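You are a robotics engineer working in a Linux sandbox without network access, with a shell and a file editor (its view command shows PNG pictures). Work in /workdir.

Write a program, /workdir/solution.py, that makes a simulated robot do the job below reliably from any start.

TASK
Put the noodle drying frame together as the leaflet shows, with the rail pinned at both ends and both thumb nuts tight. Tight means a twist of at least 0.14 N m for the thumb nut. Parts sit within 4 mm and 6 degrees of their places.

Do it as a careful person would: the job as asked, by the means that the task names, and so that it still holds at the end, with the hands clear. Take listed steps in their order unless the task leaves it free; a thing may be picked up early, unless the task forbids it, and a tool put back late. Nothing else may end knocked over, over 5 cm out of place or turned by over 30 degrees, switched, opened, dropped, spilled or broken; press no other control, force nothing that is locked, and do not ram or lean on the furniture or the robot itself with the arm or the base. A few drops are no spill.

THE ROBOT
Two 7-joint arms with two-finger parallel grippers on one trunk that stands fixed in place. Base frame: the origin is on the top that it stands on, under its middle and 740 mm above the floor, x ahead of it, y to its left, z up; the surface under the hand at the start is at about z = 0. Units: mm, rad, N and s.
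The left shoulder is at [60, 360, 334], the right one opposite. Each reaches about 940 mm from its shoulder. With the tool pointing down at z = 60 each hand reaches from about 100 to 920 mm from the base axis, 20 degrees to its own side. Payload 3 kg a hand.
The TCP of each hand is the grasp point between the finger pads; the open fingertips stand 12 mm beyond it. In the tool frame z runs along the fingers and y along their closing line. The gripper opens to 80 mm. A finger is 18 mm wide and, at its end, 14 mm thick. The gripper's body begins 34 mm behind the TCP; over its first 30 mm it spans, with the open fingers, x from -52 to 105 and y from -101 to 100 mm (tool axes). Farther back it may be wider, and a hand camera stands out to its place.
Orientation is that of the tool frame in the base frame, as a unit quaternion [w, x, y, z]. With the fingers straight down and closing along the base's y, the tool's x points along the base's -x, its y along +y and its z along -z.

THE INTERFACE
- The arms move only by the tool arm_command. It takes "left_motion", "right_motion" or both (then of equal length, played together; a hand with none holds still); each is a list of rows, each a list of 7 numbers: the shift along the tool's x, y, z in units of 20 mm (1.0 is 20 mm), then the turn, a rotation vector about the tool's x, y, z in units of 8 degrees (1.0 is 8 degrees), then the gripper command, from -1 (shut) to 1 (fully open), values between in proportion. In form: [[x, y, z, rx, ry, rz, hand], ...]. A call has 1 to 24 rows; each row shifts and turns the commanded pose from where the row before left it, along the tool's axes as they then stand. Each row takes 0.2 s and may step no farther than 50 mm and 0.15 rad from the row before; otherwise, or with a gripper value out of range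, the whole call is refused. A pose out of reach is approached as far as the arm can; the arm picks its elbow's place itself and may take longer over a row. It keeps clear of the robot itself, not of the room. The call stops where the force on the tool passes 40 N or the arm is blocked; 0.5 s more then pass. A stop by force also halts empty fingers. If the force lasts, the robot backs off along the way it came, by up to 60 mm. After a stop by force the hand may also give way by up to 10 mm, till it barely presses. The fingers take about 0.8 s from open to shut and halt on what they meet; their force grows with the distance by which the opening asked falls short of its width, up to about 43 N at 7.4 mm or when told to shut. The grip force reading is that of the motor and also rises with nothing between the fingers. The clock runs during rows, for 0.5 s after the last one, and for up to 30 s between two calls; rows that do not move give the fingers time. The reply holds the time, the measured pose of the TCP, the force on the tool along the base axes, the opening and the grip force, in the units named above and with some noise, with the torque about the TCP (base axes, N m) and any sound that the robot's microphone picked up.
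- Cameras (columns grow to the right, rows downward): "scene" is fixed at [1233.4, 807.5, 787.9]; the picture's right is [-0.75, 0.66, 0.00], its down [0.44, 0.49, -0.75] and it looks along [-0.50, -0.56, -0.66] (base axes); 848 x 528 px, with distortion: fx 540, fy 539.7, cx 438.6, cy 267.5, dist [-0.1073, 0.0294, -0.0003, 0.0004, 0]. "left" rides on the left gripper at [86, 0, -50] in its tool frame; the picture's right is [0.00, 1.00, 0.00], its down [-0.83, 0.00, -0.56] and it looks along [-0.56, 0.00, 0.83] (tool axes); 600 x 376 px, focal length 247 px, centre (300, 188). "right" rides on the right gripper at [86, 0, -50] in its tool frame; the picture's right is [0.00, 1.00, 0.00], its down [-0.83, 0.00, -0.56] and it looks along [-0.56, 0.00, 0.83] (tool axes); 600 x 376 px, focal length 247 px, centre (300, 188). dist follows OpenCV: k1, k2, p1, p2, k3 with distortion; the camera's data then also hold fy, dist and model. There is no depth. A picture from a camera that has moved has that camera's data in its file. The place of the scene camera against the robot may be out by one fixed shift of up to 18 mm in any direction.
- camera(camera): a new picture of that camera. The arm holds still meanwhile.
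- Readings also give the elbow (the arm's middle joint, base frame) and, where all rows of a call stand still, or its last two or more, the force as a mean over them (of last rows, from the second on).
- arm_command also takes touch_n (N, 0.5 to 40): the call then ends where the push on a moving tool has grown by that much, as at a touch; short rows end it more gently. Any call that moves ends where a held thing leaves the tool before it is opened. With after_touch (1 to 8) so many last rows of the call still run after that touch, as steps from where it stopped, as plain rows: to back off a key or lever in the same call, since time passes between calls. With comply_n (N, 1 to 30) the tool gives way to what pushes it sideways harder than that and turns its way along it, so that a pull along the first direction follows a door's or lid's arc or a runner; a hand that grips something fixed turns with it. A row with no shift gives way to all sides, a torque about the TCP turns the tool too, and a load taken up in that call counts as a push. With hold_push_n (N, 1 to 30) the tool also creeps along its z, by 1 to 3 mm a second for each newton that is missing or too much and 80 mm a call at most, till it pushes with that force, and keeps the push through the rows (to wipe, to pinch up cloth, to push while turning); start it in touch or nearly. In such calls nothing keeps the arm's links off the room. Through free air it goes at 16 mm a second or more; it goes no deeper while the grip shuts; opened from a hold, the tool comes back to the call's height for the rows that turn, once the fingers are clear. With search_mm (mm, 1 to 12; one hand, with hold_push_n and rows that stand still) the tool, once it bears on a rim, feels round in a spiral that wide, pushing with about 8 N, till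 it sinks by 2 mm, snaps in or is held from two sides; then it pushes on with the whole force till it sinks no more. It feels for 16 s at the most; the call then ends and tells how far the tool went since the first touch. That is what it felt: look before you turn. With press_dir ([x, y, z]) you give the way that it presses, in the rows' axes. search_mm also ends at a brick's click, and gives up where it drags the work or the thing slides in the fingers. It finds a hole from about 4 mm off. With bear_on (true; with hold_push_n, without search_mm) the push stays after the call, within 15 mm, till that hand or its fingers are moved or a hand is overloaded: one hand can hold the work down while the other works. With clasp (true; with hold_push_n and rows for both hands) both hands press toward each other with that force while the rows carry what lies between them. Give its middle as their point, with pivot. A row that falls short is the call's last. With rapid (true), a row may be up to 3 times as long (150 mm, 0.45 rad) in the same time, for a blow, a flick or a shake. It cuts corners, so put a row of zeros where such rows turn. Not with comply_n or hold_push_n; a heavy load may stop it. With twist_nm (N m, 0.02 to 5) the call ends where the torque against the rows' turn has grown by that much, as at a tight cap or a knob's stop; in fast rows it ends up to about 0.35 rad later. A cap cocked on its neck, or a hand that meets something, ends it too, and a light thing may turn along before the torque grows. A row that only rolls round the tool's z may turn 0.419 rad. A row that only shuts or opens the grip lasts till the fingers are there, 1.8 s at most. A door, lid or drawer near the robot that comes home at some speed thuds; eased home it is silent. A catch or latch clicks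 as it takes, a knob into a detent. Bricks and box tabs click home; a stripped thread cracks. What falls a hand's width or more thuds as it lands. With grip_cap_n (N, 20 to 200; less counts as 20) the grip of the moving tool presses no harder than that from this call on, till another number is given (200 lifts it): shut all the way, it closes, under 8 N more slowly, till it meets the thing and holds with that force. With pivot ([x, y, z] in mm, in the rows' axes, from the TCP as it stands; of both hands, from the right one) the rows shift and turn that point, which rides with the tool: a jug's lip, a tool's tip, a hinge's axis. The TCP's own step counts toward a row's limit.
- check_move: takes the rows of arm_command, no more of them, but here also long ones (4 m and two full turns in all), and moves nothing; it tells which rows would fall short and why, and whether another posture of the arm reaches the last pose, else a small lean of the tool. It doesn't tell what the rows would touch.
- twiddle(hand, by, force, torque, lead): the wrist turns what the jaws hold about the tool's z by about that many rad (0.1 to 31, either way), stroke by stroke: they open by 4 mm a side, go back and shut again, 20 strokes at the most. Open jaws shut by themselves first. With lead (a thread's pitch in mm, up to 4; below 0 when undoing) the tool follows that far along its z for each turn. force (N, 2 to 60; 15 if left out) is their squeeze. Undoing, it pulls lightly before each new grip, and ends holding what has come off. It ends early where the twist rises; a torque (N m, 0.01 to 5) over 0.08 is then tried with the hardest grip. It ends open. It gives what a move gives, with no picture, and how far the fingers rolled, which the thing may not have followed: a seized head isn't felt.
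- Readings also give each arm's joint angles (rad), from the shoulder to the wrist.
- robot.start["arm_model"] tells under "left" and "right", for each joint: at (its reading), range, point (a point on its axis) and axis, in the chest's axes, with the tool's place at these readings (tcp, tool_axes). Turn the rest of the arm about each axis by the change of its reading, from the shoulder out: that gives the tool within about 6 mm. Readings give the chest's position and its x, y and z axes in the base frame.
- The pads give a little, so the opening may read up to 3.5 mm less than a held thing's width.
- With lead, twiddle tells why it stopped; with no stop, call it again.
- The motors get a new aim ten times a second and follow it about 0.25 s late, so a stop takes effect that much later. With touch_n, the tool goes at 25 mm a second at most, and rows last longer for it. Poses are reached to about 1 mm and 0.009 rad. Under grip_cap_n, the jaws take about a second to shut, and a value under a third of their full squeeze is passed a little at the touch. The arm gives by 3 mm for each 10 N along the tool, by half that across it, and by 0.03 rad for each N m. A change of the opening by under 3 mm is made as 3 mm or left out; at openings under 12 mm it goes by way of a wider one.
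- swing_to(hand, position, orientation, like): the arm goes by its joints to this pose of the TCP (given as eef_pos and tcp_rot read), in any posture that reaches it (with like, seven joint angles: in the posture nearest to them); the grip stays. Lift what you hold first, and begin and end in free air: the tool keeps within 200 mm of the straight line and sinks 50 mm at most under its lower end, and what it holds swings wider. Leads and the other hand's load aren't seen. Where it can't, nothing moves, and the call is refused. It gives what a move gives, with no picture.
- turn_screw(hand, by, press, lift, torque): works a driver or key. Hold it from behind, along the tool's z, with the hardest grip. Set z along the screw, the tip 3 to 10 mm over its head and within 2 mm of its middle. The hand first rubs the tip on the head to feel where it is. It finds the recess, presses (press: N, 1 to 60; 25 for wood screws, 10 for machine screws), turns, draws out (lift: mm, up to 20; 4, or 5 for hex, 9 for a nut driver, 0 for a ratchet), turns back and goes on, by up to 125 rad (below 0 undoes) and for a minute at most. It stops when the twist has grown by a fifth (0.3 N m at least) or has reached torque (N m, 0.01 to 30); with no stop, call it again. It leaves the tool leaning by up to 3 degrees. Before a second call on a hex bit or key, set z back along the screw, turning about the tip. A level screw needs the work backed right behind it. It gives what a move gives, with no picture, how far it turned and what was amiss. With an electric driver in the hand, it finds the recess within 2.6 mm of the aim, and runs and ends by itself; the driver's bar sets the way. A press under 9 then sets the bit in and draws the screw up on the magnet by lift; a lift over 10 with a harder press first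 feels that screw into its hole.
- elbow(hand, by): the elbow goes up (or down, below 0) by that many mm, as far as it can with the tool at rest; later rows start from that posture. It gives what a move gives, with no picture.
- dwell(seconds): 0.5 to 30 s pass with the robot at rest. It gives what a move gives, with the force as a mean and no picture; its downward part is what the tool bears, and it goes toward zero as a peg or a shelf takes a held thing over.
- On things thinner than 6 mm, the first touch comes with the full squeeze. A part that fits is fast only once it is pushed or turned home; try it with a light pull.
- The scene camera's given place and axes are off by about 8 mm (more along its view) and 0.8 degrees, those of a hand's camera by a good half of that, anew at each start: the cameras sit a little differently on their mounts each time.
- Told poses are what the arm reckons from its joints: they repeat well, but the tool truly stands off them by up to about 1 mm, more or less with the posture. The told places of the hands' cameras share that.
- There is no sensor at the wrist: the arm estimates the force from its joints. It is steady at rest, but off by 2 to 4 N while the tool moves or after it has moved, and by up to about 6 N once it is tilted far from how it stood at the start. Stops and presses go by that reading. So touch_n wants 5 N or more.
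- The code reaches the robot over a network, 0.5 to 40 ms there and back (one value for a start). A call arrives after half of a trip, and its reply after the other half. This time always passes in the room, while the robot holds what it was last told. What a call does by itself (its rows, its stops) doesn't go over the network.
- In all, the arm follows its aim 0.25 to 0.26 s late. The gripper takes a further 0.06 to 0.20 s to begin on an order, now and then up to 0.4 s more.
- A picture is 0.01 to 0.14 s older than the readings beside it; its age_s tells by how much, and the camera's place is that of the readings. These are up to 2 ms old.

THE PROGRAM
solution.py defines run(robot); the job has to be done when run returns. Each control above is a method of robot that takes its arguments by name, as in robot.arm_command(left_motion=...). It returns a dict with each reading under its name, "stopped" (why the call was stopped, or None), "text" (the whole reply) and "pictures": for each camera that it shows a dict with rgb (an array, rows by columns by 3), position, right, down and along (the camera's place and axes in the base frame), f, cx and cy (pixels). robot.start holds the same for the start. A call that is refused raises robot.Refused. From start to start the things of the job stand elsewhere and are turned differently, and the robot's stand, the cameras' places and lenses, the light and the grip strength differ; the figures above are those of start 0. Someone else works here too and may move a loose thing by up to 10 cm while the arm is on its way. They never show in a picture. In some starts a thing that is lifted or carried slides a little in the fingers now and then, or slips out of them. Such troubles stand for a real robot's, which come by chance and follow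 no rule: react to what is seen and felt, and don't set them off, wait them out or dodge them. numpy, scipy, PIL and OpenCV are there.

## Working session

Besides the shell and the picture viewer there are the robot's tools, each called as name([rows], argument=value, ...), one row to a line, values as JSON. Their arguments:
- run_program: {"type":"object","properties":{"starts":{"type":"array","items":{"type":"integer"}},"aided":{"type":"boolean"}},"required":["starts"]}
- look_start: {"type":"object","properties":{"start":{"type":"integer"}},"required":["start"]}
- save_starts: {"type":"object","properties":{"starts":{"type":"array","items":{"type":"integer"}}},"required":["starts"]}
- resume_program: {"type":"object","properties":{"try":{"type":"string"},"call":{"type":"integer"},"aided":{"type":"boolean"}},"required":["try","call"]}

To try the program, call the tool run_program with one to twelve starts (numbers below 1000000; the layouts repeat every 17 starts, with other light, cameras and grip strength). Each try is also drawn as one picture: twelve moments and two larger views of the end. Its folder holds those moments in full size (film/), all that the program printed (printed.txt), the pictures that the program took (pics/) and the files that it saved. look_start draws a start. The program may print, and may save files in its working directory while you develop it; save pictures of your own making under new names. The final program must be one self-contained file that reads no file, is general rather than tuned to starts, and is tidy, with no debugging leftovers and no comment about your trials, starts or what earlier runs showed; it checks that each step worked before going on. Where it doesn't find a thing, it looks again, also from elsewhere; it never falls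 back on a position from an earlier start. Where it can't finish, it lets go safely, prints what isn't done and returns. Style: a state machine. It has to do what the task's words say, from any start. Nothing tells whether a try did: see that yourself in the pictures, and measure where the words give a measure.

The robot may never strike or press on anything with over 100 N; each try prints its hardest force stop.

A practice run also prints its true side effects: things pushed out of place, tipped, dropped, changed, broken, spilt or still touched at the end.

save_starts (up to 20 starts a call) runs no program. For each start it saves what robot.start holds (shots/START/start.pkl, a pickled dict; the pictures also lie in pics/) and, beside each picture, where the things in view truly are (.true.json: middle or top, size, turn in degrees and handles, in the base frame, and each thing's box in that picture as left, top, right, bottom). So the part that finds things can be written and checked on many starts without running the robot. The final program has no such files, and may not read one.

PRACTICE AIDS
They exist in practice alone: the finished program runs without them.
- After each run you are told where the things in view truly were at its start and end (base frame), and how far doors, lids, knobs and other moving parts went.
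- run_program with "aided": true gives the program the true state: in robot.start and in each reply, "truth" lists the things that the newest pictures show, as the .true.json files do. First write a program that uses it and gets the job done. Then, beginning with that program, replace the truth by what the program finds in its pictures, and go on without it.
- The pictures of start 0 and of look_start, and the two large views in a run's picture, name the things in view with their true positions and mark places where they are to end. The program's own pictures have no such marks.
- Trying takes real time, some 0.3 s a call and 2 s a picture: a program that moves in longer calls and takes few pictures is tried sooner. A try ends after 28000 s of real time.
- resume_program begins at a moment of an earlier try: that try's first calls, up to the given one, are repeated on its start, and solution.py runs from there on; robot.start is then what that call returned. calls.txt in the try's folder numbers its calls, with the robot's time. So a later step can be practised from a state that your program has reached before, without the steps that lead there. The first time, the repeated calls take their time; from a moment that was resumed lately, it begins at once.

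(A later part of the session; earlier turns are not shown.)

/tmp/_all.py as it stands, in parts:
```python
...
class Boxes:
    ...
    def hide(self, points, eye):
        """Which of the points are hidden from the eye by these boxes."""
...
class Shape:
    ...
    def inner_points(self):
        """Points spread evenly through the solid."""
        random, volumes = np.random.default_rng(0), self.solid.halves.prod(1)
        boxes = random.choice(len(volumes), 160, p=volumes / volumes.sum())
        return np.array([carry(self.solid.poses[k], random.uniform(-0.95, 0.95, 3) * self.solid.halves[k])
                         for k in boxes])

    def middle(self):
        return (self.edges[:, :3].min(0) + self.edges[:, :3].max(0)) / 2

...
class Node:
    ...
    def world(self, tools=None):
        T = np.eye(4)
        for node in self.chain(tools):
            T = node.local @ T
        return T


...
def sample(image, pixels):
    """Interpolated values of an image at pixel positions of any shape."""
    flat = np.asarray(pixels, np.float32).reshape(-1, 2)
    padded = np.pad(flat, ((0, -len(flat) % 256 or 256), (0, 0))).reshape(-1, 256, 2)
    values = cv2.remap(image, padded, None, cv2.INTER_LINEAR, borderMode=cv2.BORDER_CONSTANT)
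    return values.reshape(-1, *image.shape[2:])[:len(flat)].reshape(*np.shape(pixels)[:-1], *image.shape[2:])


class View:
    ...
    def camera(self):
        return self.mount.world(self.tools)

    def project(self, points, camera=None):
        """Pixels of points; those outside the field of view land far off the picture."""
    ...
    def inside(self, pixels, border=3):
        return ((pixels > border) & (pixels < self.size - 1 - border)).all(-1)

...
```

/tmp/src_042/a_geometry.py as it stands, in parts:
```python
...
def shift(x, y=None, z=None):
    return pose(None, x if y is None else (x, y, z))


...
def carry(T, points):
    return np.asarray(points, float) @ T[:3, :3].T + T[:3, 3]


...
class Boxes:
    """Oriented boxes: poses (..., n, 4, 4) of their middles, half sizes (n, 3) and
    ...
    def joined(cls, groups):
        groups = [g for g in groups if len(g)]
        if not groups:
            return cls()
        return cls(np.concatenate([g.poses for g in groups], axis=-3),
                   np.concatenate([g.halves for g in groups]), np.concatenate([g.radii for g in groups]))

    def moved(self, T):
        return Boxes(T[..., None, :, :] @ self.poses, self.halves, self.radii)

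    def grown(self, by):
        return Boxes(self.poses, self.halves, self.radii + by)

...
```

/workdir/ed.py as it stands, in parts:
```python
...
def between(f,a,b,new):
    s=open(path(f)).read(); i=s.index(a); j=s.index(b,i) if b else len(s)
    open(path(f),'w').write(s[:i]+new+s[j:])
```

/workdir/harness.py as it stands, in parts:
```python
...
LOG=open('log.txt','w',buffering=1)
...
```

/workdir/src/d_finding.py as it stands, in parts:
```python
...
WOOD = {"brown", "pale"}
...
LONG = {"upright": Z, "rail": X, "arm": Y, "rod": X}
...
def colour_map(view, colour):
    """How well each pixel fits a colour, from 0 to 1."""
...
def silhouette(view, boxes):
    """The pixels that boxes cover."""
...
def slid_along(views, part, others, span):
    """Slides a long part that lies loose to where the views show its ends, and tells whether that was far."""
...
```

```bash
cd /workdir && sed -n 1,271p src/b_shapes.py
```

```text
# ----------------------------------------------------------------------------
# Models of the parts, each in the axes that it has in the finished frame:
# x along the plank, y across it, z up
# ----------------------------------------------------------------------------

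PLANK_TOP = 28.0
POST_X = 116.0           # middle of each upright from the middle of the plank
TENON = 25.0             # length of an upright's lower tenon
WINDOW = 70.0            # height of the rail's window over the lower shoulder
SHOULDER = 170.0         # height of the upper shoulder over the lower one
NECK_TOP = 190.0         # end of the upper tenon
STUD_TOP = 207.0
RAIL_END = 152.0
PIN_X = 134.0
SHANK = 28.0
ARM_TOP = 22.0
NOTCHES = (-92.0, -62.0, -32.0, 32.0, 62.0, 92.0)
NOTCH_FLOOR = 12.7
ROD_RADIUS = 6.0
NUT_TOP = 16.0


class Shape:
    """Edges to be matched with pictures, and boxes that stand for the solid."""

    STEP = 2.5

    def __init__(self, kind, colour):
        self.kind, self.colour = kind, colour
        self.edges = np.zeros((0, 14))   # point, tangent, both face normals, convex, smooth
        self.lathes = []
        self.solid = Boxes()             # lies within the part: what hides things
        self.hull = Boxes()              # encloses the part: what the robot avoids

    def edge(self, a, b, n1, n2, convex=True):
        a, b = np.asarray(a, float), np.asarray(b, float)
        count = max(1, int(length(b - a) / self.STEP) - 1)
        s = np.linspace(0, 1, count + 2)[1:-1, None]
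        rest = np.tile(np.r_[unit(b - a), unit(n1), unit(n2), convex, False], (count, 1))
        self.edges = np.vstack([self.edges, np.hstack([a + s * (b - a), rest])])

    def prism(self, outline, axes, low, high, hole=False):
        """An anticlockwise outline in the first two axes, drawn out along the third."""
        u, v, w = np.array(axes, float)
        outline = np.array(outline[::-1] if hole else outline, float)
        sides = np.roll(outline, -1, 0) - outline
        points = outline[:, :1] * u + outline[:, 1:] * v
        normals = unit(sides[:, 1:] * u - sides[:, :1] * v)
        for k, a in enumerate(points):
            b = points[(k + 1) % len(points)]
            self.edge(a + low * w, b + low * w, normals[k], -w)
            self.edge(a + high * w, b + high * w, normals[k], w)
            convex = sides[k - 1, 0] * sides[k, 1] > sides[k - 1, 1] * sides[k, 0]
            self.edge(a + low * w, a + high * w, normals[k - 1], normals[k], convex)

    def ring(self, T, radius, before, after, convex=True, smooth=False):
        """A circle about T's z between two faces with (radial, axial) normals."""
        a = np.linspace(0, 2 * np.pi, max(16, int(radius * 3.5)), endpoint=False)
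        out = np.c_[np.cos(a), np.sin(a), 0 * a] @ T[:3, :3].T
        axis = T[:3, 2]
        rows = np.hstack([T[:3, 3] + radius * out, np.cross(axis, out),
                          before[0] * out + before[1] * axis, after[0] * out + after[1] * axis,
                          np.tile([convex, smooth], (len(a), 1))])
        self.edges = np.vstack([self.edges, rows])

    def lathe(self, profile, T=pose()):
        """A (radius, height) profile, from the bottom up, turned about T's z."""
        profile = np.array(profile, float)
        sides = unit(np.diff(profile, axis=0))
        normals = np.c_[sides[:, 1], -sides[:, 0]]
        for k in range(1, len(sides)):
            convex = sides[k - 1, 0] * sides[k, 1] > sides[k - 1, 1] * sides[k, 0]
            self.ring(T @ shift(0, 0, profile[k, 1]), profile[k, 0], normals[k - 1], normals[k], convex,
                      smooth=sides[k - 1] @ sides[k] > 0.8)
        for (r0, h0), (r1, h1), normal in zip(profile, profile[1:], normals):
            if h1 - h0 > 1.5:
                self.lathes.append((T, r0, h0, r1, h1, normal))
                r = min(r0, r1)
                core = Boxes.spanning(*[((-a * r, a * r), (-b * r, b * r), (h0, h1))
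                                        for a, b in ((.92, .38), (.7, .7), (.38, .92))])
                self.solid = Boxes.joined([self.solid, core.moved(T)])

    def fill(self, *spans):
        self.solid = Boxes.joined([self.solid, Boxes.spanning(*spans)])

    @functools.cache
    def inner_points(self):
        """Points spread evenly through the solid."""
        random, volumes = np.random.default_rng(0), self.solid.halves.prod(1)
        boxes = random.choice(len(volumes), 160, p=volumes / volumes.sum())
        return np.array([carry(self.solid.poses[k], random.uniform(-0.95, 0.95, 3) * self.solid.halves[k])
                         for k in boxes])

    def middle(self):
        return (self.edges[:, :3].min(0) + self.edges[:, :3].max(0)) / 2

    def outline(self, eye):
        """Points, tangents, outward directions, convexity and whether they are on
        the silhouette, of the edges that face an eye (given in the part's axes)."""
        e = self.edges
        sight = eye - e[:, :3]
        front1, front2 = (sight * e[:, 6:9]).sum(1) > 0, (sight * e[:, 9:12]).sum(1) > 0
        keep = np.select([e[:, 13] > 0, e[:, 12] > 0], [front1 ^ front2, front1 | front2], front1 & front2)
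        rows = [np.c_[e[:, :6], unit(e[:, 6:9] + e[:, 9:12]), e[:, 12], front1 ^ front2][keep]]
        for T, r0, h0, r1, h1, (radial, axial) in self.lathes:
            local = carry(inverse(T), eye)
            cosine = (r0 * radial - axial * (local[2] - h0)) / (radial * np.hypot(*local[:2]) + 1e-9)
            if abs(cosine) >= 1:
                continue
            for a in np.arctan2(local[1], local[0]) + np.array([-1, 1]) * np.arccos(cosine):
                out, axis = T[:3, :3] @ (np.cos(a), np.sin(a), 0), T[:3, 2]
                start, end = (T[:3, 3] + r * out + h * axis for r, h in ((r0, h0), (r1, h1)))
                count = max(1, int((h1 - h0) / 2) - 1)
                s = np.linspace(0, 1, count + 2)[1:-1, None]
                rest = np.r_[unit(end - start), radial * out + axial * axis, 1, 1]
                rows.append(np.hstack([start + s * (end - start), np.tile(rest, (count, 1))]))
        rows = np.vstack(rows)
        return rows[:, :3], rows[:, 3:6], rows[:, 6:9], rows[:, 9] > 0, rows[:, 10] > 0


def rectangle(half_u, half_v, u=0.0, v=0.0):
    return [(u - half_u, v - half_v), (u + half_u, v - half_v),
            (u + half_u, v + half_v), (u - half_u, v + half_v)]


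def mirrored(half_outline):
    return list(half_outline) + [(-u, v) for u, v in half_outline[::-1]]


def both(half):
    return -half, half


def plank_shape():
    s = Shape("plank", "brown")
    s.prism(rectangle(150, 60), (X, Y, Z), 0, PLANK_TOP)
    for side in both(1):
        s.prism(rectangle(8.5, 15.5, side * POST_X), (X, Y, Z), 0, PLANK_TOP, hole=True)
        s.fill((both(150), (side * 15.5, side * 60), (0, PLANK_TOP)),
               ((side * (POST_X + 8.5), side * 150), both(60), (0, PLANK_TOP)))
    s.fill((both(POST_X - 8.5), both(60), (0, PLANK_TOP)))
    s.hull = Boxes.spanning((both(150), both(60), (0, PLANK_TOP)))
    return s


def upright_shape():
    s, half = Shape("upright", "pale"), 10.6
    s.prism(mirrored([(15, -TENON), (15, 0), (23, 0), (23, SHOULDER), (10, SHOULDER), (10, NECK_TOP)]),
            (Y, Z, X), -8, 8)
    s.prism(rectangle(half, half, 0, WINDOW), (Y, Z, X), -8, 8, hole=True)
    s.lathe([(3, NECK_TOP), (3, STUD_TOP), (0, STUD_TOP)])
    tenons = (both(8), both(15), (-TENON, 0)), (both(8), both(10), (SHOULDER, NECK_TOP))
    s.fill((both(8), both(23), (0, WINDOW - half)), (both(8), both(23), (WINDOW + half, SHOULDER)),
           (both(8), (half, 23), (0, SHOULDER)), (both(8), (-23, -half), (0, SHOULDER)), *tenons)
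    s.hull = Boxes.spanning((both(8), both(23), (0, SHOULDER)), *tenons,
                            (both(3), both(3), (NECK_TOP, STUD_TOP)))
    return s


def rail_shape():
    s, body, tip = Shape("rail", "brown"), RAIL_END - 4, 8.4
    for a, b in itertools.product(both(1), both(1)):
        s.edge((-body, 10 * a, 10 * b), (body, 10 * a, 10 * b), a * Y, b * Z)
        for u, v in ((Y, Z), (Z, Y)):
            taper = b * u + 0.4 * a * X
            for x, half, neighbour in ((RAIL_END, tip, a * X), (body, 10, b * u)):
                middle = a * x * X + half * b * u
                s.edge(middle - half * v, middle + half * v, neighbour, taper)
        s.ring(shift(a * PIN_X, 0, 10 * b), 4.6, (0, b), (0, b))
    s.fill((both(body), both(10), both(10)), (both(RAIL_END), both(tip), both(tip)))
    s.hull = Boxes.spanning((both(RAIL_END), both(10), both(10)))
    return s


def arm_shape():
    s, half, bevel = Shape("arm", "brown"), 6.6, 2.0
    side, lands = [(108, 0), (108, ARM_TOP - bevel), (108 - bevel, ARM_TOP)], [108 - bevel]
    for y in NOTCHES[:2:-1]:
        side += [(y + half + bevel, ARM_TOP), (y + half, ARM_TOP - bevel), (y + half, NOTCH_FLOOR),
                 (y - half, NOTCH_FLOOR), (y - half, ARM_TOP - bevel), (y - half - bevel, ARM_TOP)]
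        lands += [y + half + bevel, y - half - bevel]
    side[-2:] = [(NOTCHES[3] - half, ARM_TOP)]
    s.prism(mirrored(side), (Y, Z, X), -14, 14)
    s.prism(rectangle(8.5, 10.5), (X, Y, Z), 0, ARM_TOP, hole=True)
    for sign in both(1):
        s.fill((both(14), (sign * 10.5, sign * 108), (0, NOTCH_FLOOR)),
               (both(14), (sign * 10.5, sign * (NOTCHES[3] - half)), (0, ARM_TOP)),
               ((sign * 8.5, sign * 14), both(10.5), (0, ARM_TOP)),
               *[(both(14), (sign * a, sign * b), (0, ARM_TOP)) for a, b in zip(lands[:-1:2], lands[1::2])])
    s.hull = Boxes.spanning((both(14), both(108), (0, ARM_TOP)))
    return s


def pin_shape():
    s = Shape("pin", "red")
    s.lathe([(0, -SHANK), (3.2, -SHANK), (4, 0.9 - SHANK), (4, 0), (8, 0), (9, 1), (9, 15), (6, 20), (0, 20)])
    s.hull = Boxes.spanning((both(4), both(4), (-SHANK, 0)), (both(8.5), both(8.5), (0, 20)))
    return s


def nut_shape():
    s = Shape("nut", "brass")
    s.lathe([(0, 0), (7, 0), (7, 5.5), (12.5, 5.5), (12.5, NUT_TOP - 1), (11.5, NUT_TOP), (0, NUT_TOP)])
    s.ring(shift(0, 0, NUT_TOP - 0.8), 3.1, (0, 1), (0, 1))
    s.hull = Boxes.spanning((both(12), both(12), (0, NUT_TOP)))
    return s


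def rod_shape():
    s = Shape("rod", "pale")
    s.lathe([(0, -150), (ROD_RADIUS, -150), (ROD_RADIUS, 150), (0, 150)], turn(Y, 90))
    s.hull = Boxes.spanning((both(150), both(ROD_RADIUS), both(ROD_RADIUS)))
    return s


def block_shape():
    s = Shape("block", "blue")
    s.prism(rectangle(50, 20), (X, Y, Z), 0, 30)
    for side in both(1):
        s.ring(shift(side * 25, 0, 30), 5, (0, 1), (0, 1))
    s.fill((both(50), both(20), (0, 30)))
    s.hull = s.solid
    return s


def leaflet_shape():
    """The origin is the middle of the sheet's lower edge; the print faces along x."""
    s, lean = Shape("leaflet", "paper"), turn(Y, -30)
    sheet = carry(lean, [(0, y, z) for y, z in rectangle(210, 150, 0, 150)])
    for a, b in zip(sheet, np.roll(sheet, -1, 0)):
        out = np.cross(b - a, lean[:3, 0])
        s.edge(a, b, lean[:3, 0] + 1e-5 * out, -lean[:3, 0] + 1e-5 * out)
    s.solid = Boxes.spanning(((-2, -0.5), both(209), (1, 299))).moved(lean)
    s.hull = Boxes.joined([Boxes.spanning(((-12, 0), both(210), (0, 300))).moved(lean),
                           Boxes.spanning(((-185, 0), both(210), (0, 6)),
                                          ((-185, -110), both(210), (0, 190)))])
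    return s


SHAPES = {s.kind: s for s in (plank_shape(), upright_shape(), rail_shape(), arm_shape(), pin_shape(),
                              nut_shape(), rod_shape(), block_shape(), leaflet_shape())}


class Node:
    """A pose relative to a parent: the room (None), another node or a hand's name."""

    def __init__(self, local, parent=None):
        self.local, self.parent = local, parent
        self.anchor = None      # the middle of its leeway, if that is not where it was last seen

    def attach(self, parent, local):
        self.parent, self.local, self.anchor = parent, local, local if parent else None

    def chain(self, tools):
        parent = tools[self.parent] if isinstance(self.parent, str) else self.parent
        return [self] + (parent.chain(tools) if parent else [])

    def rides_on(self, other):
        return isinstance(self.parent, Node) and (self.parent is other or self.parent.rides_on(other))

    def world(self, tools=None):
        T = np.eye(4)
        for node in self.chain(tools):
            T = node.local @ T
        return T


class Part(Node):
    def __init__(self, kind, local, parent=None):
        super().__init__(local, parent)
        self.kind, self.shape = kind, SHAPES[kind]
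```

```bash
cd /workdir && cat sur.py off.py ed.py && cat xj.py | head -120
```

```text
from off import *
def survey_views(run):
    w=offline(f'runs/{run}/ck_00.pkl'); views=[]
    for f in sorted(glob.glob(f'runs/{run}/v0*.pkl'))[:11]:
        v=kept(f); s=v.extra['state']; n=v.mount.parent
        v.mount=w.hands[n].mount if n else Node(w.scene_camera); v.table_colour=w.table_colours.get(n or 'scene'); views.append(v)
    return w,views
from dev import *
import time
_cwd=os.getcwd(); os.chdir('/tmp'); CK=None; exec(open('/workdir/harness.py').read()); os.chdir(_cwd); LOG=sys.stdout
class Fake: pass
def offline(f):
    ck=pickle.load(open(f,'rb')); r=Fake(); r.start=ck['start']; w=Workplace(r); w.read(ck['last']); load_state(w,ck['state']); return w
def why(hand,route,opening,obst):
    route=np.array(route); g=hand.arm.hand_bulk(opening).moved(route).gaps(obst,8)
    c,q=hand.arm.postures(route[None],obst,None,30); c2,q2=hand.arm.postures(route[None],Boxes(),None,30)
    return 'gaps',g.min(1).round(1),'box',g.argmin(1),'cost',c.round(2),'free',c2.round(2)
import glob
def path(f): return glob.glob('/workdir/src/'+f.split('.')[0]+'*')[0]
def sub(f,a,b,n=1):
    s=open(path(f)).read()
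    assert s.count(a)==n,(f,a,s.count(a))
    open(path(f),'w').write(s.replace(a,b))
def between(f,a,b,new):
    s=open(path(f)).read(); i=s.index(a); j=s.index(b,i) if b else len(s)
    open(path(f),'w').write(s[:i]+new+s[j:])
def judge(robot):
    things={}
    for c in ('left','right','scene'):
        for t in robot.camera(camera=c).get('truth') or []: things[(t['name'],tuple(t['centre']))]=t
    things=list(things.values()); pl=[t for t in things if 'plank' in t['name']]
    if not pl: return
    P=inverse(shift(*pl[0]['centre'][:2],0)@turn(Z,pl[0]['yaw']))
    places={'upright':[(s*116,0,118.5) for s in (-1,1)],'rail':[(0,0,97.5)],'pin':[(s*134,0,101.5) for s in (-1,1)],'arm':[(s*116,0,209) for s in (-1,1)],'nut':[(s*116,0,228) for s in (-1,1)],'rod':[(0,y,216.8) for y in NOTCHES]}
    out=[]
    for k,ps in places.items():
        c=np.array([carry(P,t['centre']) for t in things if t['name'].endswith(k)]).reshape(-1,3)
        out.append(k+' '+' '.join('%.1f'%np.linalg.norm(c-p,axis=1).min() if len(c) else '-' for p in ps))
    ang={k:[round((t['yaw']-pl[0]['yaw']+90)%180-90) for t in things if t['name'].endswith(k)] for k in ('upright','rail','arm','rod')}
    log('JUDGE',' | '.join(out),'t',robot.last['time'],'yaw',*ang.values())
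def run(robot):
    robot=Spy(robot)
    try:
        if CK:
            w,ck=resumed(robot); job=Job.__new__(Job); job.place=w; job.slots=slots_of(w); job.slot=job.plan=None; job.troubles=0; job.fetched=[]; job.inspected=False; job.robot=robot; state=job.choose
        else: job=Job(robot); state=job.survey
        old=Job.choose; seen=[None]
        def choose(self):
            n=sum(s.part is not None for s in self.slots)
            if n!=seen[0]:
                if seen[0] is not None or not CK: checkpoint(self.place,'%02d'%n)
                seen[0]=n
            if n>=STOP and n<15 and all(s.settled for s in self.slots if s.part): return None
            return old(self)
        Job.choose=choose
        if CK: state=job.choose
        job.run(state)
        judge(robot)
    finally: flush()
```

```bash
cd /workdir && cat > e_.py <<'EOF'
from ed import *
between('d_','def slid_along','def askew','''def slid_along(views, part, others, span):
    """Slides a long part that lies loose to where the views show its colour, and tells whether that was far."""
    if part.kind not in LONG:
        return False
    steps = np.arange(-span, span + 1, 2.0)
    points = carry(part.local, part.shape.inner_points() + steps[:, None, None] * LONG[part.kind])
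    score = -1e-4 * np.abs(steps)
    for view in views:
        near = [(o.shape.colour in WOOD, o.shape.solid.grown(1).moved(o.world(view.tools)))
                for o in others if o is not part and o.kind != "leaflet"]
        hidden = silhouette(view, Boxes.joined([view.bulk] + [boxes for wooden, boxes in near if wooden]))
        pixels = view.project(points)
        clear = view.inside(pixels) * (sample(hidden, pixels) == 0)
        score = score + (clear * (sample(colour_map(view, part.shape.colour), pixels)
                                  - sample(colour_map(view, "table"), pixels))).mean(1)
    step, gain = steps[score.argmax()], score.max() - score[len(steps) // 2]
    print('  along',part.kind,step,round(gain,3),file=LOG)
    if abs(step) < 7 or gain < 0.03:
        return False
    part.local = part.local @ shift(step * LONG[part.kind])
    return True


''')
EOF
cp src/d_finding.py /tmp/d_edge.py; python3 e_.py && grep -n "def carry" -A6 src/a_geometry.py && time python3 t_.py
```

```text
65:def carry(T, points):
66-    return np.asarray(points, float) @ T[:3, :3].T + T[:3, 3]
67-
68-
69-def angle_between(a, b):
70-    return float(np.degrees(np.arccos(np.clip(unit(a) @ unit(b), -1, 1))))
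71-
    runs/041_start101 v022l upright shift 34 True 9.6
runs/041_start101 v031l upright moved [  0.   0. -10.]
runs/041_start101 v037r rail moved [18. -0. -0.]
runs/041_start101 v106l arm moved [  0. -12.  -0.]
runs/041_start101 v154l rod moved [-26.   0.   0.]
runs/041_start101 v160r rod moved [-26.   0.   0.]
runs/041_start101 v166r rod moved [-28.  -0.   0.]
runs/041_start101 v172r rod moved [-22.   0.   0.]
runs/041_start101 v178l rod moved [-10.   0.   0.]
runs/041_start101 v184r rod moved [-26.   0.   0.]
runs/041_start102 v055r rail moved [-66.   0.   0.]
    runs/041_start102 v055r rail shift -66 False 65.7
runs/041_start102 v194r rod moved [-26.   0.   0.]
runs/041_start102 v200r rod moved [-28.   0.   0.]
runs/041_start102 v206r rod moved [-50.   0.   0.]
runs/041_start102 v212r rod moved [-30.   0.   0.]
runs/041_start102 v218r rod moved [-38.   0.  -0.]
runs/041_start103 v027l upright moved [ 0.  0. -8.]
runs/041_start103 v099l arm moved [  0. -16.  -0.]
    runs/041_start103 v159l rod shift -31 True 22.9
runs/041_start103 v165r rod moved [20. -0.  0.]
    runs/041_start103 v165r rod shift 64 True 10.3
runs/041_start103 v171r rod moved [20.  0.  0.]
    runs/041_start103 v177r rod shift -77 True 15.3
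    runs/041_start104 v046r rail shift -49 True 9.4
runs/041_start104 v269r rod moved [-10.  -0.   0.]
    runs/041_start104 v269r rod shift -20 False 19.5
runs/041_start104 v275r rod moved [-28.   0.   0.]
runs/041_start104 v281r rod moved [-28.   0.   0.]
runs/041_start104 v287l rod moved [-28.  -0.   0.]
runs/041_start104 v293r rod moved [-28.  -0.   0.]
runs/041_start105 v148r rod moved [-22.   0.   0.]
runs/041_start105 v154r rod moved [-18.   0.   0.]
runs/041_start105 v160r rod moved [-22.   0.   0.]
runs/041_start105 v166r rod moved [-22.   0.   0.]
runs/041_start105 v172r rod moved [10.  0.  0.]
runs/041_start105 v178r rod moved [-24.   0.  -0.]
runs/041_start106 v030l arm moved [ -0. -14.   0.]
    runs/041_start106 v040r upright shift 73 True 9.5
runs/041_start106 v052r rail moved [-20.  -0.   0.]
    runs/041_start106 v052r rail shift 13 False 13.2
runs/041_start106 v117r arm moved [  0. -12.  -0.]
runs/041_start106 v172r rod moved [10.  0.  0.]
runs/041_start106 v184r rod moved [14.  0.  0.]
runs/041_start106 v202r rod moved [36. -0. -0.]
runs/043_start114 v017l upright moved [  0.  -0. -14.]
runs/043_start114 v026l upright moved [  0.  -0. -14.]
    runs/043_start114 v032r rail shift 73 True 20.8
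    runs/043_start114 v148r rod shift -13 True 8.7
runs/043_start114 v154r rod moved [10.  0. -0.]
runs/043_start114 v160r rod moved [10. -0. -0.]
runs/043_start114 v166r rod moved [10. -0. -0.]
runs/043_start114 v172r rod moved [14.  0.  0.]
runs/043_start114 v178r rod moved [10.  0.  0.]
runs/043_start115 v037r rail moved [18.  0.  0.]
runs/043_start115 v097l arm moved [  0. -16.   0.]
runs/043_start116 v088l arm moved [ -0. -10.   0.]
runs/043_start116 v094l arm moved [  0. -16.  -0.]
runs/043_start116 v161r rod moved [10. -0.  0.]
runs/043_start116 v167r rod moved [10. -0.  0.]
    runs/043_start116 v167r rod shift 43 True 8.7
runs/043_start116 v173r rod moved [10.  0.  0.]
runs/043_start116 v179r rod moved [10.  0.  0.]
runs/043_start116 v185r rod moved [12.  0.  0.]
runs/043_start116 v191r rod moved [20.  0.  0.]
runs/043_start117 v030l upright moved [-0.  0. -8.]
runs/043_start117 v042l rail moved [-34.  -0.   0.]
runs/043_start117 v147r rod moved [-24.  -0.   0.]
runs/043_start117 v153r rod moved [-22.   0.   0.]
runs/043_start117 v159r rod moved [-24.  -0.   0.]
runs/043_start117 v165r rod moved [-24.   0.   0.]
    runs/043_start117 v171r rod shift -44 True 8.4
runs/043_start117 v177r rod moved [-22.   0.   0.]
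runs/043_start118 v028l upright moved [ 0.  0. -8.]
runs/043_start118 v152l rod moved [-26.   0.   0.]
runs/043_start118 v158l rod moved [-10.  -0.  -0.]
runs/043_start118 v164r rod moved [-26.   0.   0.]
runs/043_start118 v170r rod moved [-26.  -0.   0.]
runs/043_start118 v176r rod moved [-26.  -0.   0.]
runs/043_start118 v182r rod moved [-26.   0.   0.]
runs/043_start119 v022r rail moved [-10.   0.  -0.]
runs/043_start119 v038l upright moved [ -0.   0. -14.]
runs/043_start119 v117l arm moved [  0. -10.   0.]
    runs/043_start119 v168l rod shift -59 True 24.6
runs/043_start119 v174r rod moved [-30.   0.   0.]
runs/043_start119 v180r rod moved [-24.   0.   0.]
runs/043_start119 v186r rod moved [-24.   0.   0.]
runs/043_start119 v192r rod moved [-26.   0.   0.]
runs/043_start119 v198r rod moved [-22.  -0.   0.]
runs/043_start120 v035l upright moved [  0.   0. -18.]
runs/043_start120 v055r rail moved [14.  0.  0.]
runs/043_start120 v118l arm moved [  0. -28.  -0.]
runs/043_start120 v133l arm moved [  0. -16.   0.]
runs/043_start120 v181l rod moved [10. -0.  0.]
runs/043_start120 v187l rod moved [10. -0.  0.]
runs/043_start120 v193r rod moved [10.  0.  0.]
runs/043_start120 v199r rod moved [10.  0. -0.]
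runs/043_start120 v205r rod moved [12.  0.  0.]
runs/043_start120 v211r rod moved [10.  0.  0.]
runs/043_start121 v085l arm moved [  0. -18.   0.]
runs/043_start121 v091l arm moved [  0. -22.   0.]
    runs/043_start121 v091l arm shift 18 False 17.8
runs/043_start121 v145r rod moved [-26.   0.   0.]
runs/043_start121 v151r rod moved [-24.   0.   0.]
runs/043_start121 v157r rod moved [-28.   0.  -0.]
runs/043_start121 v163r rod moved [-26.   0.   0.]
runs/043_start121 v169r rod moved [-10.   0.   0.]
runs/043_start122 v023l upright moved [  0.   0. -10.]
runs/043_start122 v139r rod moved [-24.   0.   0.]
runs/043_start122 v145r rod moved [-22.  -0.   0.]
runs/043_start122 v151r rod moved [-24.   0.  -0.]
runs/043_start122 v157r rod moved [-24.  -0.   0.]
runs/043_start122 v163r rod moved [-24.  -0.  -0.]
runs/043_start122 v169r rod moved [-24.   0.   0.]
    runs/043_start123 v040r upright shift 77 True 9.2
runs/043_start123 v137r upright moved [  0.   0. -10.]
runs/043_start124 v038l upright moved [ 0.  0. -8.]
runs/043_start124 v106l arm moved [ 0.  8. -0.]
    runs/043_start124 v162r rod shift -83 True 22.7
runs/043_start124 v174r rod moved [-22.  -0.   0.]
runs/043_start124 v180r rod moved [-24.  -0.  -0.]
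runs/043_start124 v192r rod moved [-24.   0.  -0.]
runs/043_start125 v167r rod moved [-20.   0.   0.]
runs/043_start125 v173r rod moved [-22.  -0.   0.]
runs/043_start125 v179r rod moved [-26.   0.   0.]
upright 40 [5.2  6.81 7.54 9.61]
rail 23 [ 3.44  7.27 12.45 65.72]
arm 38 [ 2.25  4.88  5.7  17.84]
rod 96 [ 0.72  3.22  7.37 24.6 ]
real	0m28.752s
user	0m26.381s
sys	0m1.270s
```

```bash
cd /workdir && cat > e_.py <<'EOF'
from ed import *
between('d_','def slid_along','def askew','''def slid_along(views, part, others, span):
    """Slides a long part that lies loose to where the views show its colour, and tells whether that was far."""
    if part.kind not in LONG:
        return False
    axis, steps = LONG[part.kind], np.arange(-span, span + 1)
    reach = span + int(np.ptp(part.shape.edges[:, :3] @ axis) / 2)
    line = carry(part.local, part.shape.middle() + np.outer(np.arange(-reach, reach + 1), axis))
    wood = [o.shape.solid.grown(1).moved(o.world(views[0].tools)) for o in others if o is not part and o.kind != "leaflet"]
    shown = np.zeros(len(line))
    for view in views:
        pixels = view.project(line)
        clear = view.inside(pixels) & ~Boxes.joined([view.bulk] + wood).hide(line, view.camera[:3, 3])
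        shown += clear * (sample(colour_map(view, part.shape.colour), pixels) - sample(colour_map(view, "table"), pixels))
    score = np.convolve(shown, np.ones(len(line) - 2 * span), "valid") - 0.05 * np.abs(steps)
    step, gain = steps[score.argmax()], score.max() - score[span]
    print('  along',part.kind,step,round(gain,1),file=LOG)
    if abs(step) < 7 or gain < 6:
        return False
    part.local = part.local @ shift(step * axis)
    return True


''')
EOF
python3 e_.py && time python3 t_.py
```

```text
runs/041_start101 v022l upright moved [  0.  -0. -12.]
runs/041_start101 v031l upright moved [ -0.   0. -13.]
runs/041_start101 v098l arm moved [-0. -9.  0.]
runs/041_start101 v106l arm moved [ -0. -11.   0.]
    runs/041_start101 v184r rod shift -57 True 10.9
runs/041_start102 v040l upright moved [ 0.  0. -7.]
    runs/041_start102 v055r rail shift -66 True 8.3
runs/041_start102 v142l arm moved [ 0. -9. -0.]
runs/041_start102 v206r rod moved [-27.  -0.   0.]
runs/041_start102 v218r rod moved [-15.   0.  -0.]
runs/041_start103 v027l upright moved [  0.   0. -79.]
    runs/041_start103 v027l upright shift -86 True 68.8
runs/041_start103 v036l upright moved [ 0.  0. -8.]
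    runs/041_start103 v036l upright shift -90 True 8.5
runs/041_start103 v099l arm moved [  0. -19.  -0.]
runs/041_start103 v105l arm moved [  0. -11.  -0.]
    runs/041_start103 v165r rod shift 64 True 10.7
runs/041_start104 v031l upright moved [  0.   0. -18.]
runs/041_start104 v040l upright moved [  0.   0. -17.]
runs/041_start104 v212l arm moved [  0. -15.   0.]
runs/041_start105 v017l upright moved [ -0.   0. -77.]
    runs/041_start105 v017l upright shift 64 False 64.2
runs/041_start105 v023l upright moved [ 0.  0. -7.]
    runs/041_start105 v023l upright shift -89 True 13.0
runs/041_start105 v094l arm moved [ 0. -9. -0.]
runs/041_start106 v030l arm moved [  0. -10.   0.]
runs/041_start106 v040r upright moved [  0.   0. -10.]
runs/041_start106 v046r upright moved [  0.   0. -11.]
runs/041_start106 v126l arm moved [ -0. -17.  -0.]
runs/041_start106 v190r rod moved [8. 0. 0.]
runs/041_start106 v202r rod moved [29.  0. -0.]
runs/043_start114 v017l upright moved [  0.   0. -10.]
    runs/043_start114 v178r rod shift 48 True 8.7
runs/043_start115 v025l upright moved [-0.  0. -8.]
runs/043_start115 v031l upright moved [ 0. -0. -8.]
    runs/043_start115 v031l upright shift -33 True 9.5
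runs/043_start115 v097l arm moved [  0. -16.   0.]
runs/043_start115 v103l arm moved [-0. -9.  0.]
runs/043_start116 v022l upright moved [-0.  0. -9.]
runs/043_start116 v028l upright moved [ 0.  0. -9.]
runs/043_start116 v088l arm moved [ -0. -13.   0.]
runs/043_start116 v094l arm moved [  0. -12.  -0.]
runs/043_start117 v030l upright moved [  0.   0. -10.]
runs/043_start117 v036l upright moved [ -0.  -0. -12.]
    runs/043_start117 v042l rail shift 81 True 8.1
    runs/043_start117 v093l arm shift -42 True 17.3
    runs/043_start117 v177r rod shift -48 True 10.7
runs/043_start118 v022l upright moved [ 0.  0. -9.]
runs/043_start118 v028l upright moved [  0.   0. -11.]
    runs/043_start118 v170r rod shift -79 True 9.4
    runs/043_start119 v022r rail shift 74 True 15.1
runs/043_start119 v032l upright moved [  0.   0. -14.]
runs/043_start119 v038l upright moved [  0.   0. -10.]
runs/043_start119 v117l arm moved [  0. -12.   0.]
runs/043_start119 v174r rod moved [-9. -0.  0.]
    runs/043_start119 v198r rod shift -13 False 12.5
runs/043_start120 v035l upright moved [  0.   0. -11.]
runs/043_start120 v041l upright moved [  0.  -0. -10.]
runs/043_start120 v049l upright moved [-0.  0. -9.]
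runs/043_start120 v118l arm moved [  0. -36.  -0.]
    runs/043_start120 v205r rod shift 19 True 9.3
    runs/043_start120 v211r rod shift 45 True 9.8
runs/043_start121 v022l upright moved [ 0. -0. -9.]
runs/043_start121 v028l upright moved [ 0.  0. -8.]
runs/043_start121 v085l arm moved [  0. -11.   0.]
runs/043_start121 v091l arm moved [-0. -9.  0.]
    runs/043_start121 v157r rod shift -38 True 13.4
runs/043_start122 v017l upright moved [-0.  0. -8.]
    runs/043_start122 v017l upright shift -78 True 9.5
runs/043_start122 v023l upright moved [   0.    0. -100.]
    runs/043_start122 v023l upright shift -60 True 48.0
runs/043_start122 v083l arm moved [ 0. -7.  0.]
runs/043_start122 v089l arm moved [ 0. -8.  0.]
runs/043_start123 v040r upright moved [ -0.  -0. -12.]
runs/043_start123 v048r upright moved [ -0.   0. -12.]
runs/043_start123 v084r upright moved [  0.   0. -11.]
runs/043_start123 v111l upright moved [ 0.  0. -9.]
runs/043_start123 v137r upright moved [  0.   0. -12.]
runs/043_start123 v164r rail moved [-8.  0.  0.]
runs/043_start124 v032l upright moved [  0.   0. -24.]
    runs/043_start124 v032l upright shift -31 False 30.7
runs/043_start124 v038l upright moved [  0.   0. -10.]
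    runs/043_start124 v038l upright shift -47 True 9.6
runs/043_start125 v033l upright moved [ 0. -0. -7.]
    runs/043_start125 v179r rod shift -48 True 9.6
upright 40 [ 0.52  8.72 14.73 68.83]
rail 23 [ 3.56  6.52  8.   15.1 ]
arm 38 [ 0.84  4.53  5.88 17.3 ]
rod 96 [ 1.79  3.48  8.25 13.4 ]
real	0m25.981s
user	0m23.282s
sys	0m1.368s
```

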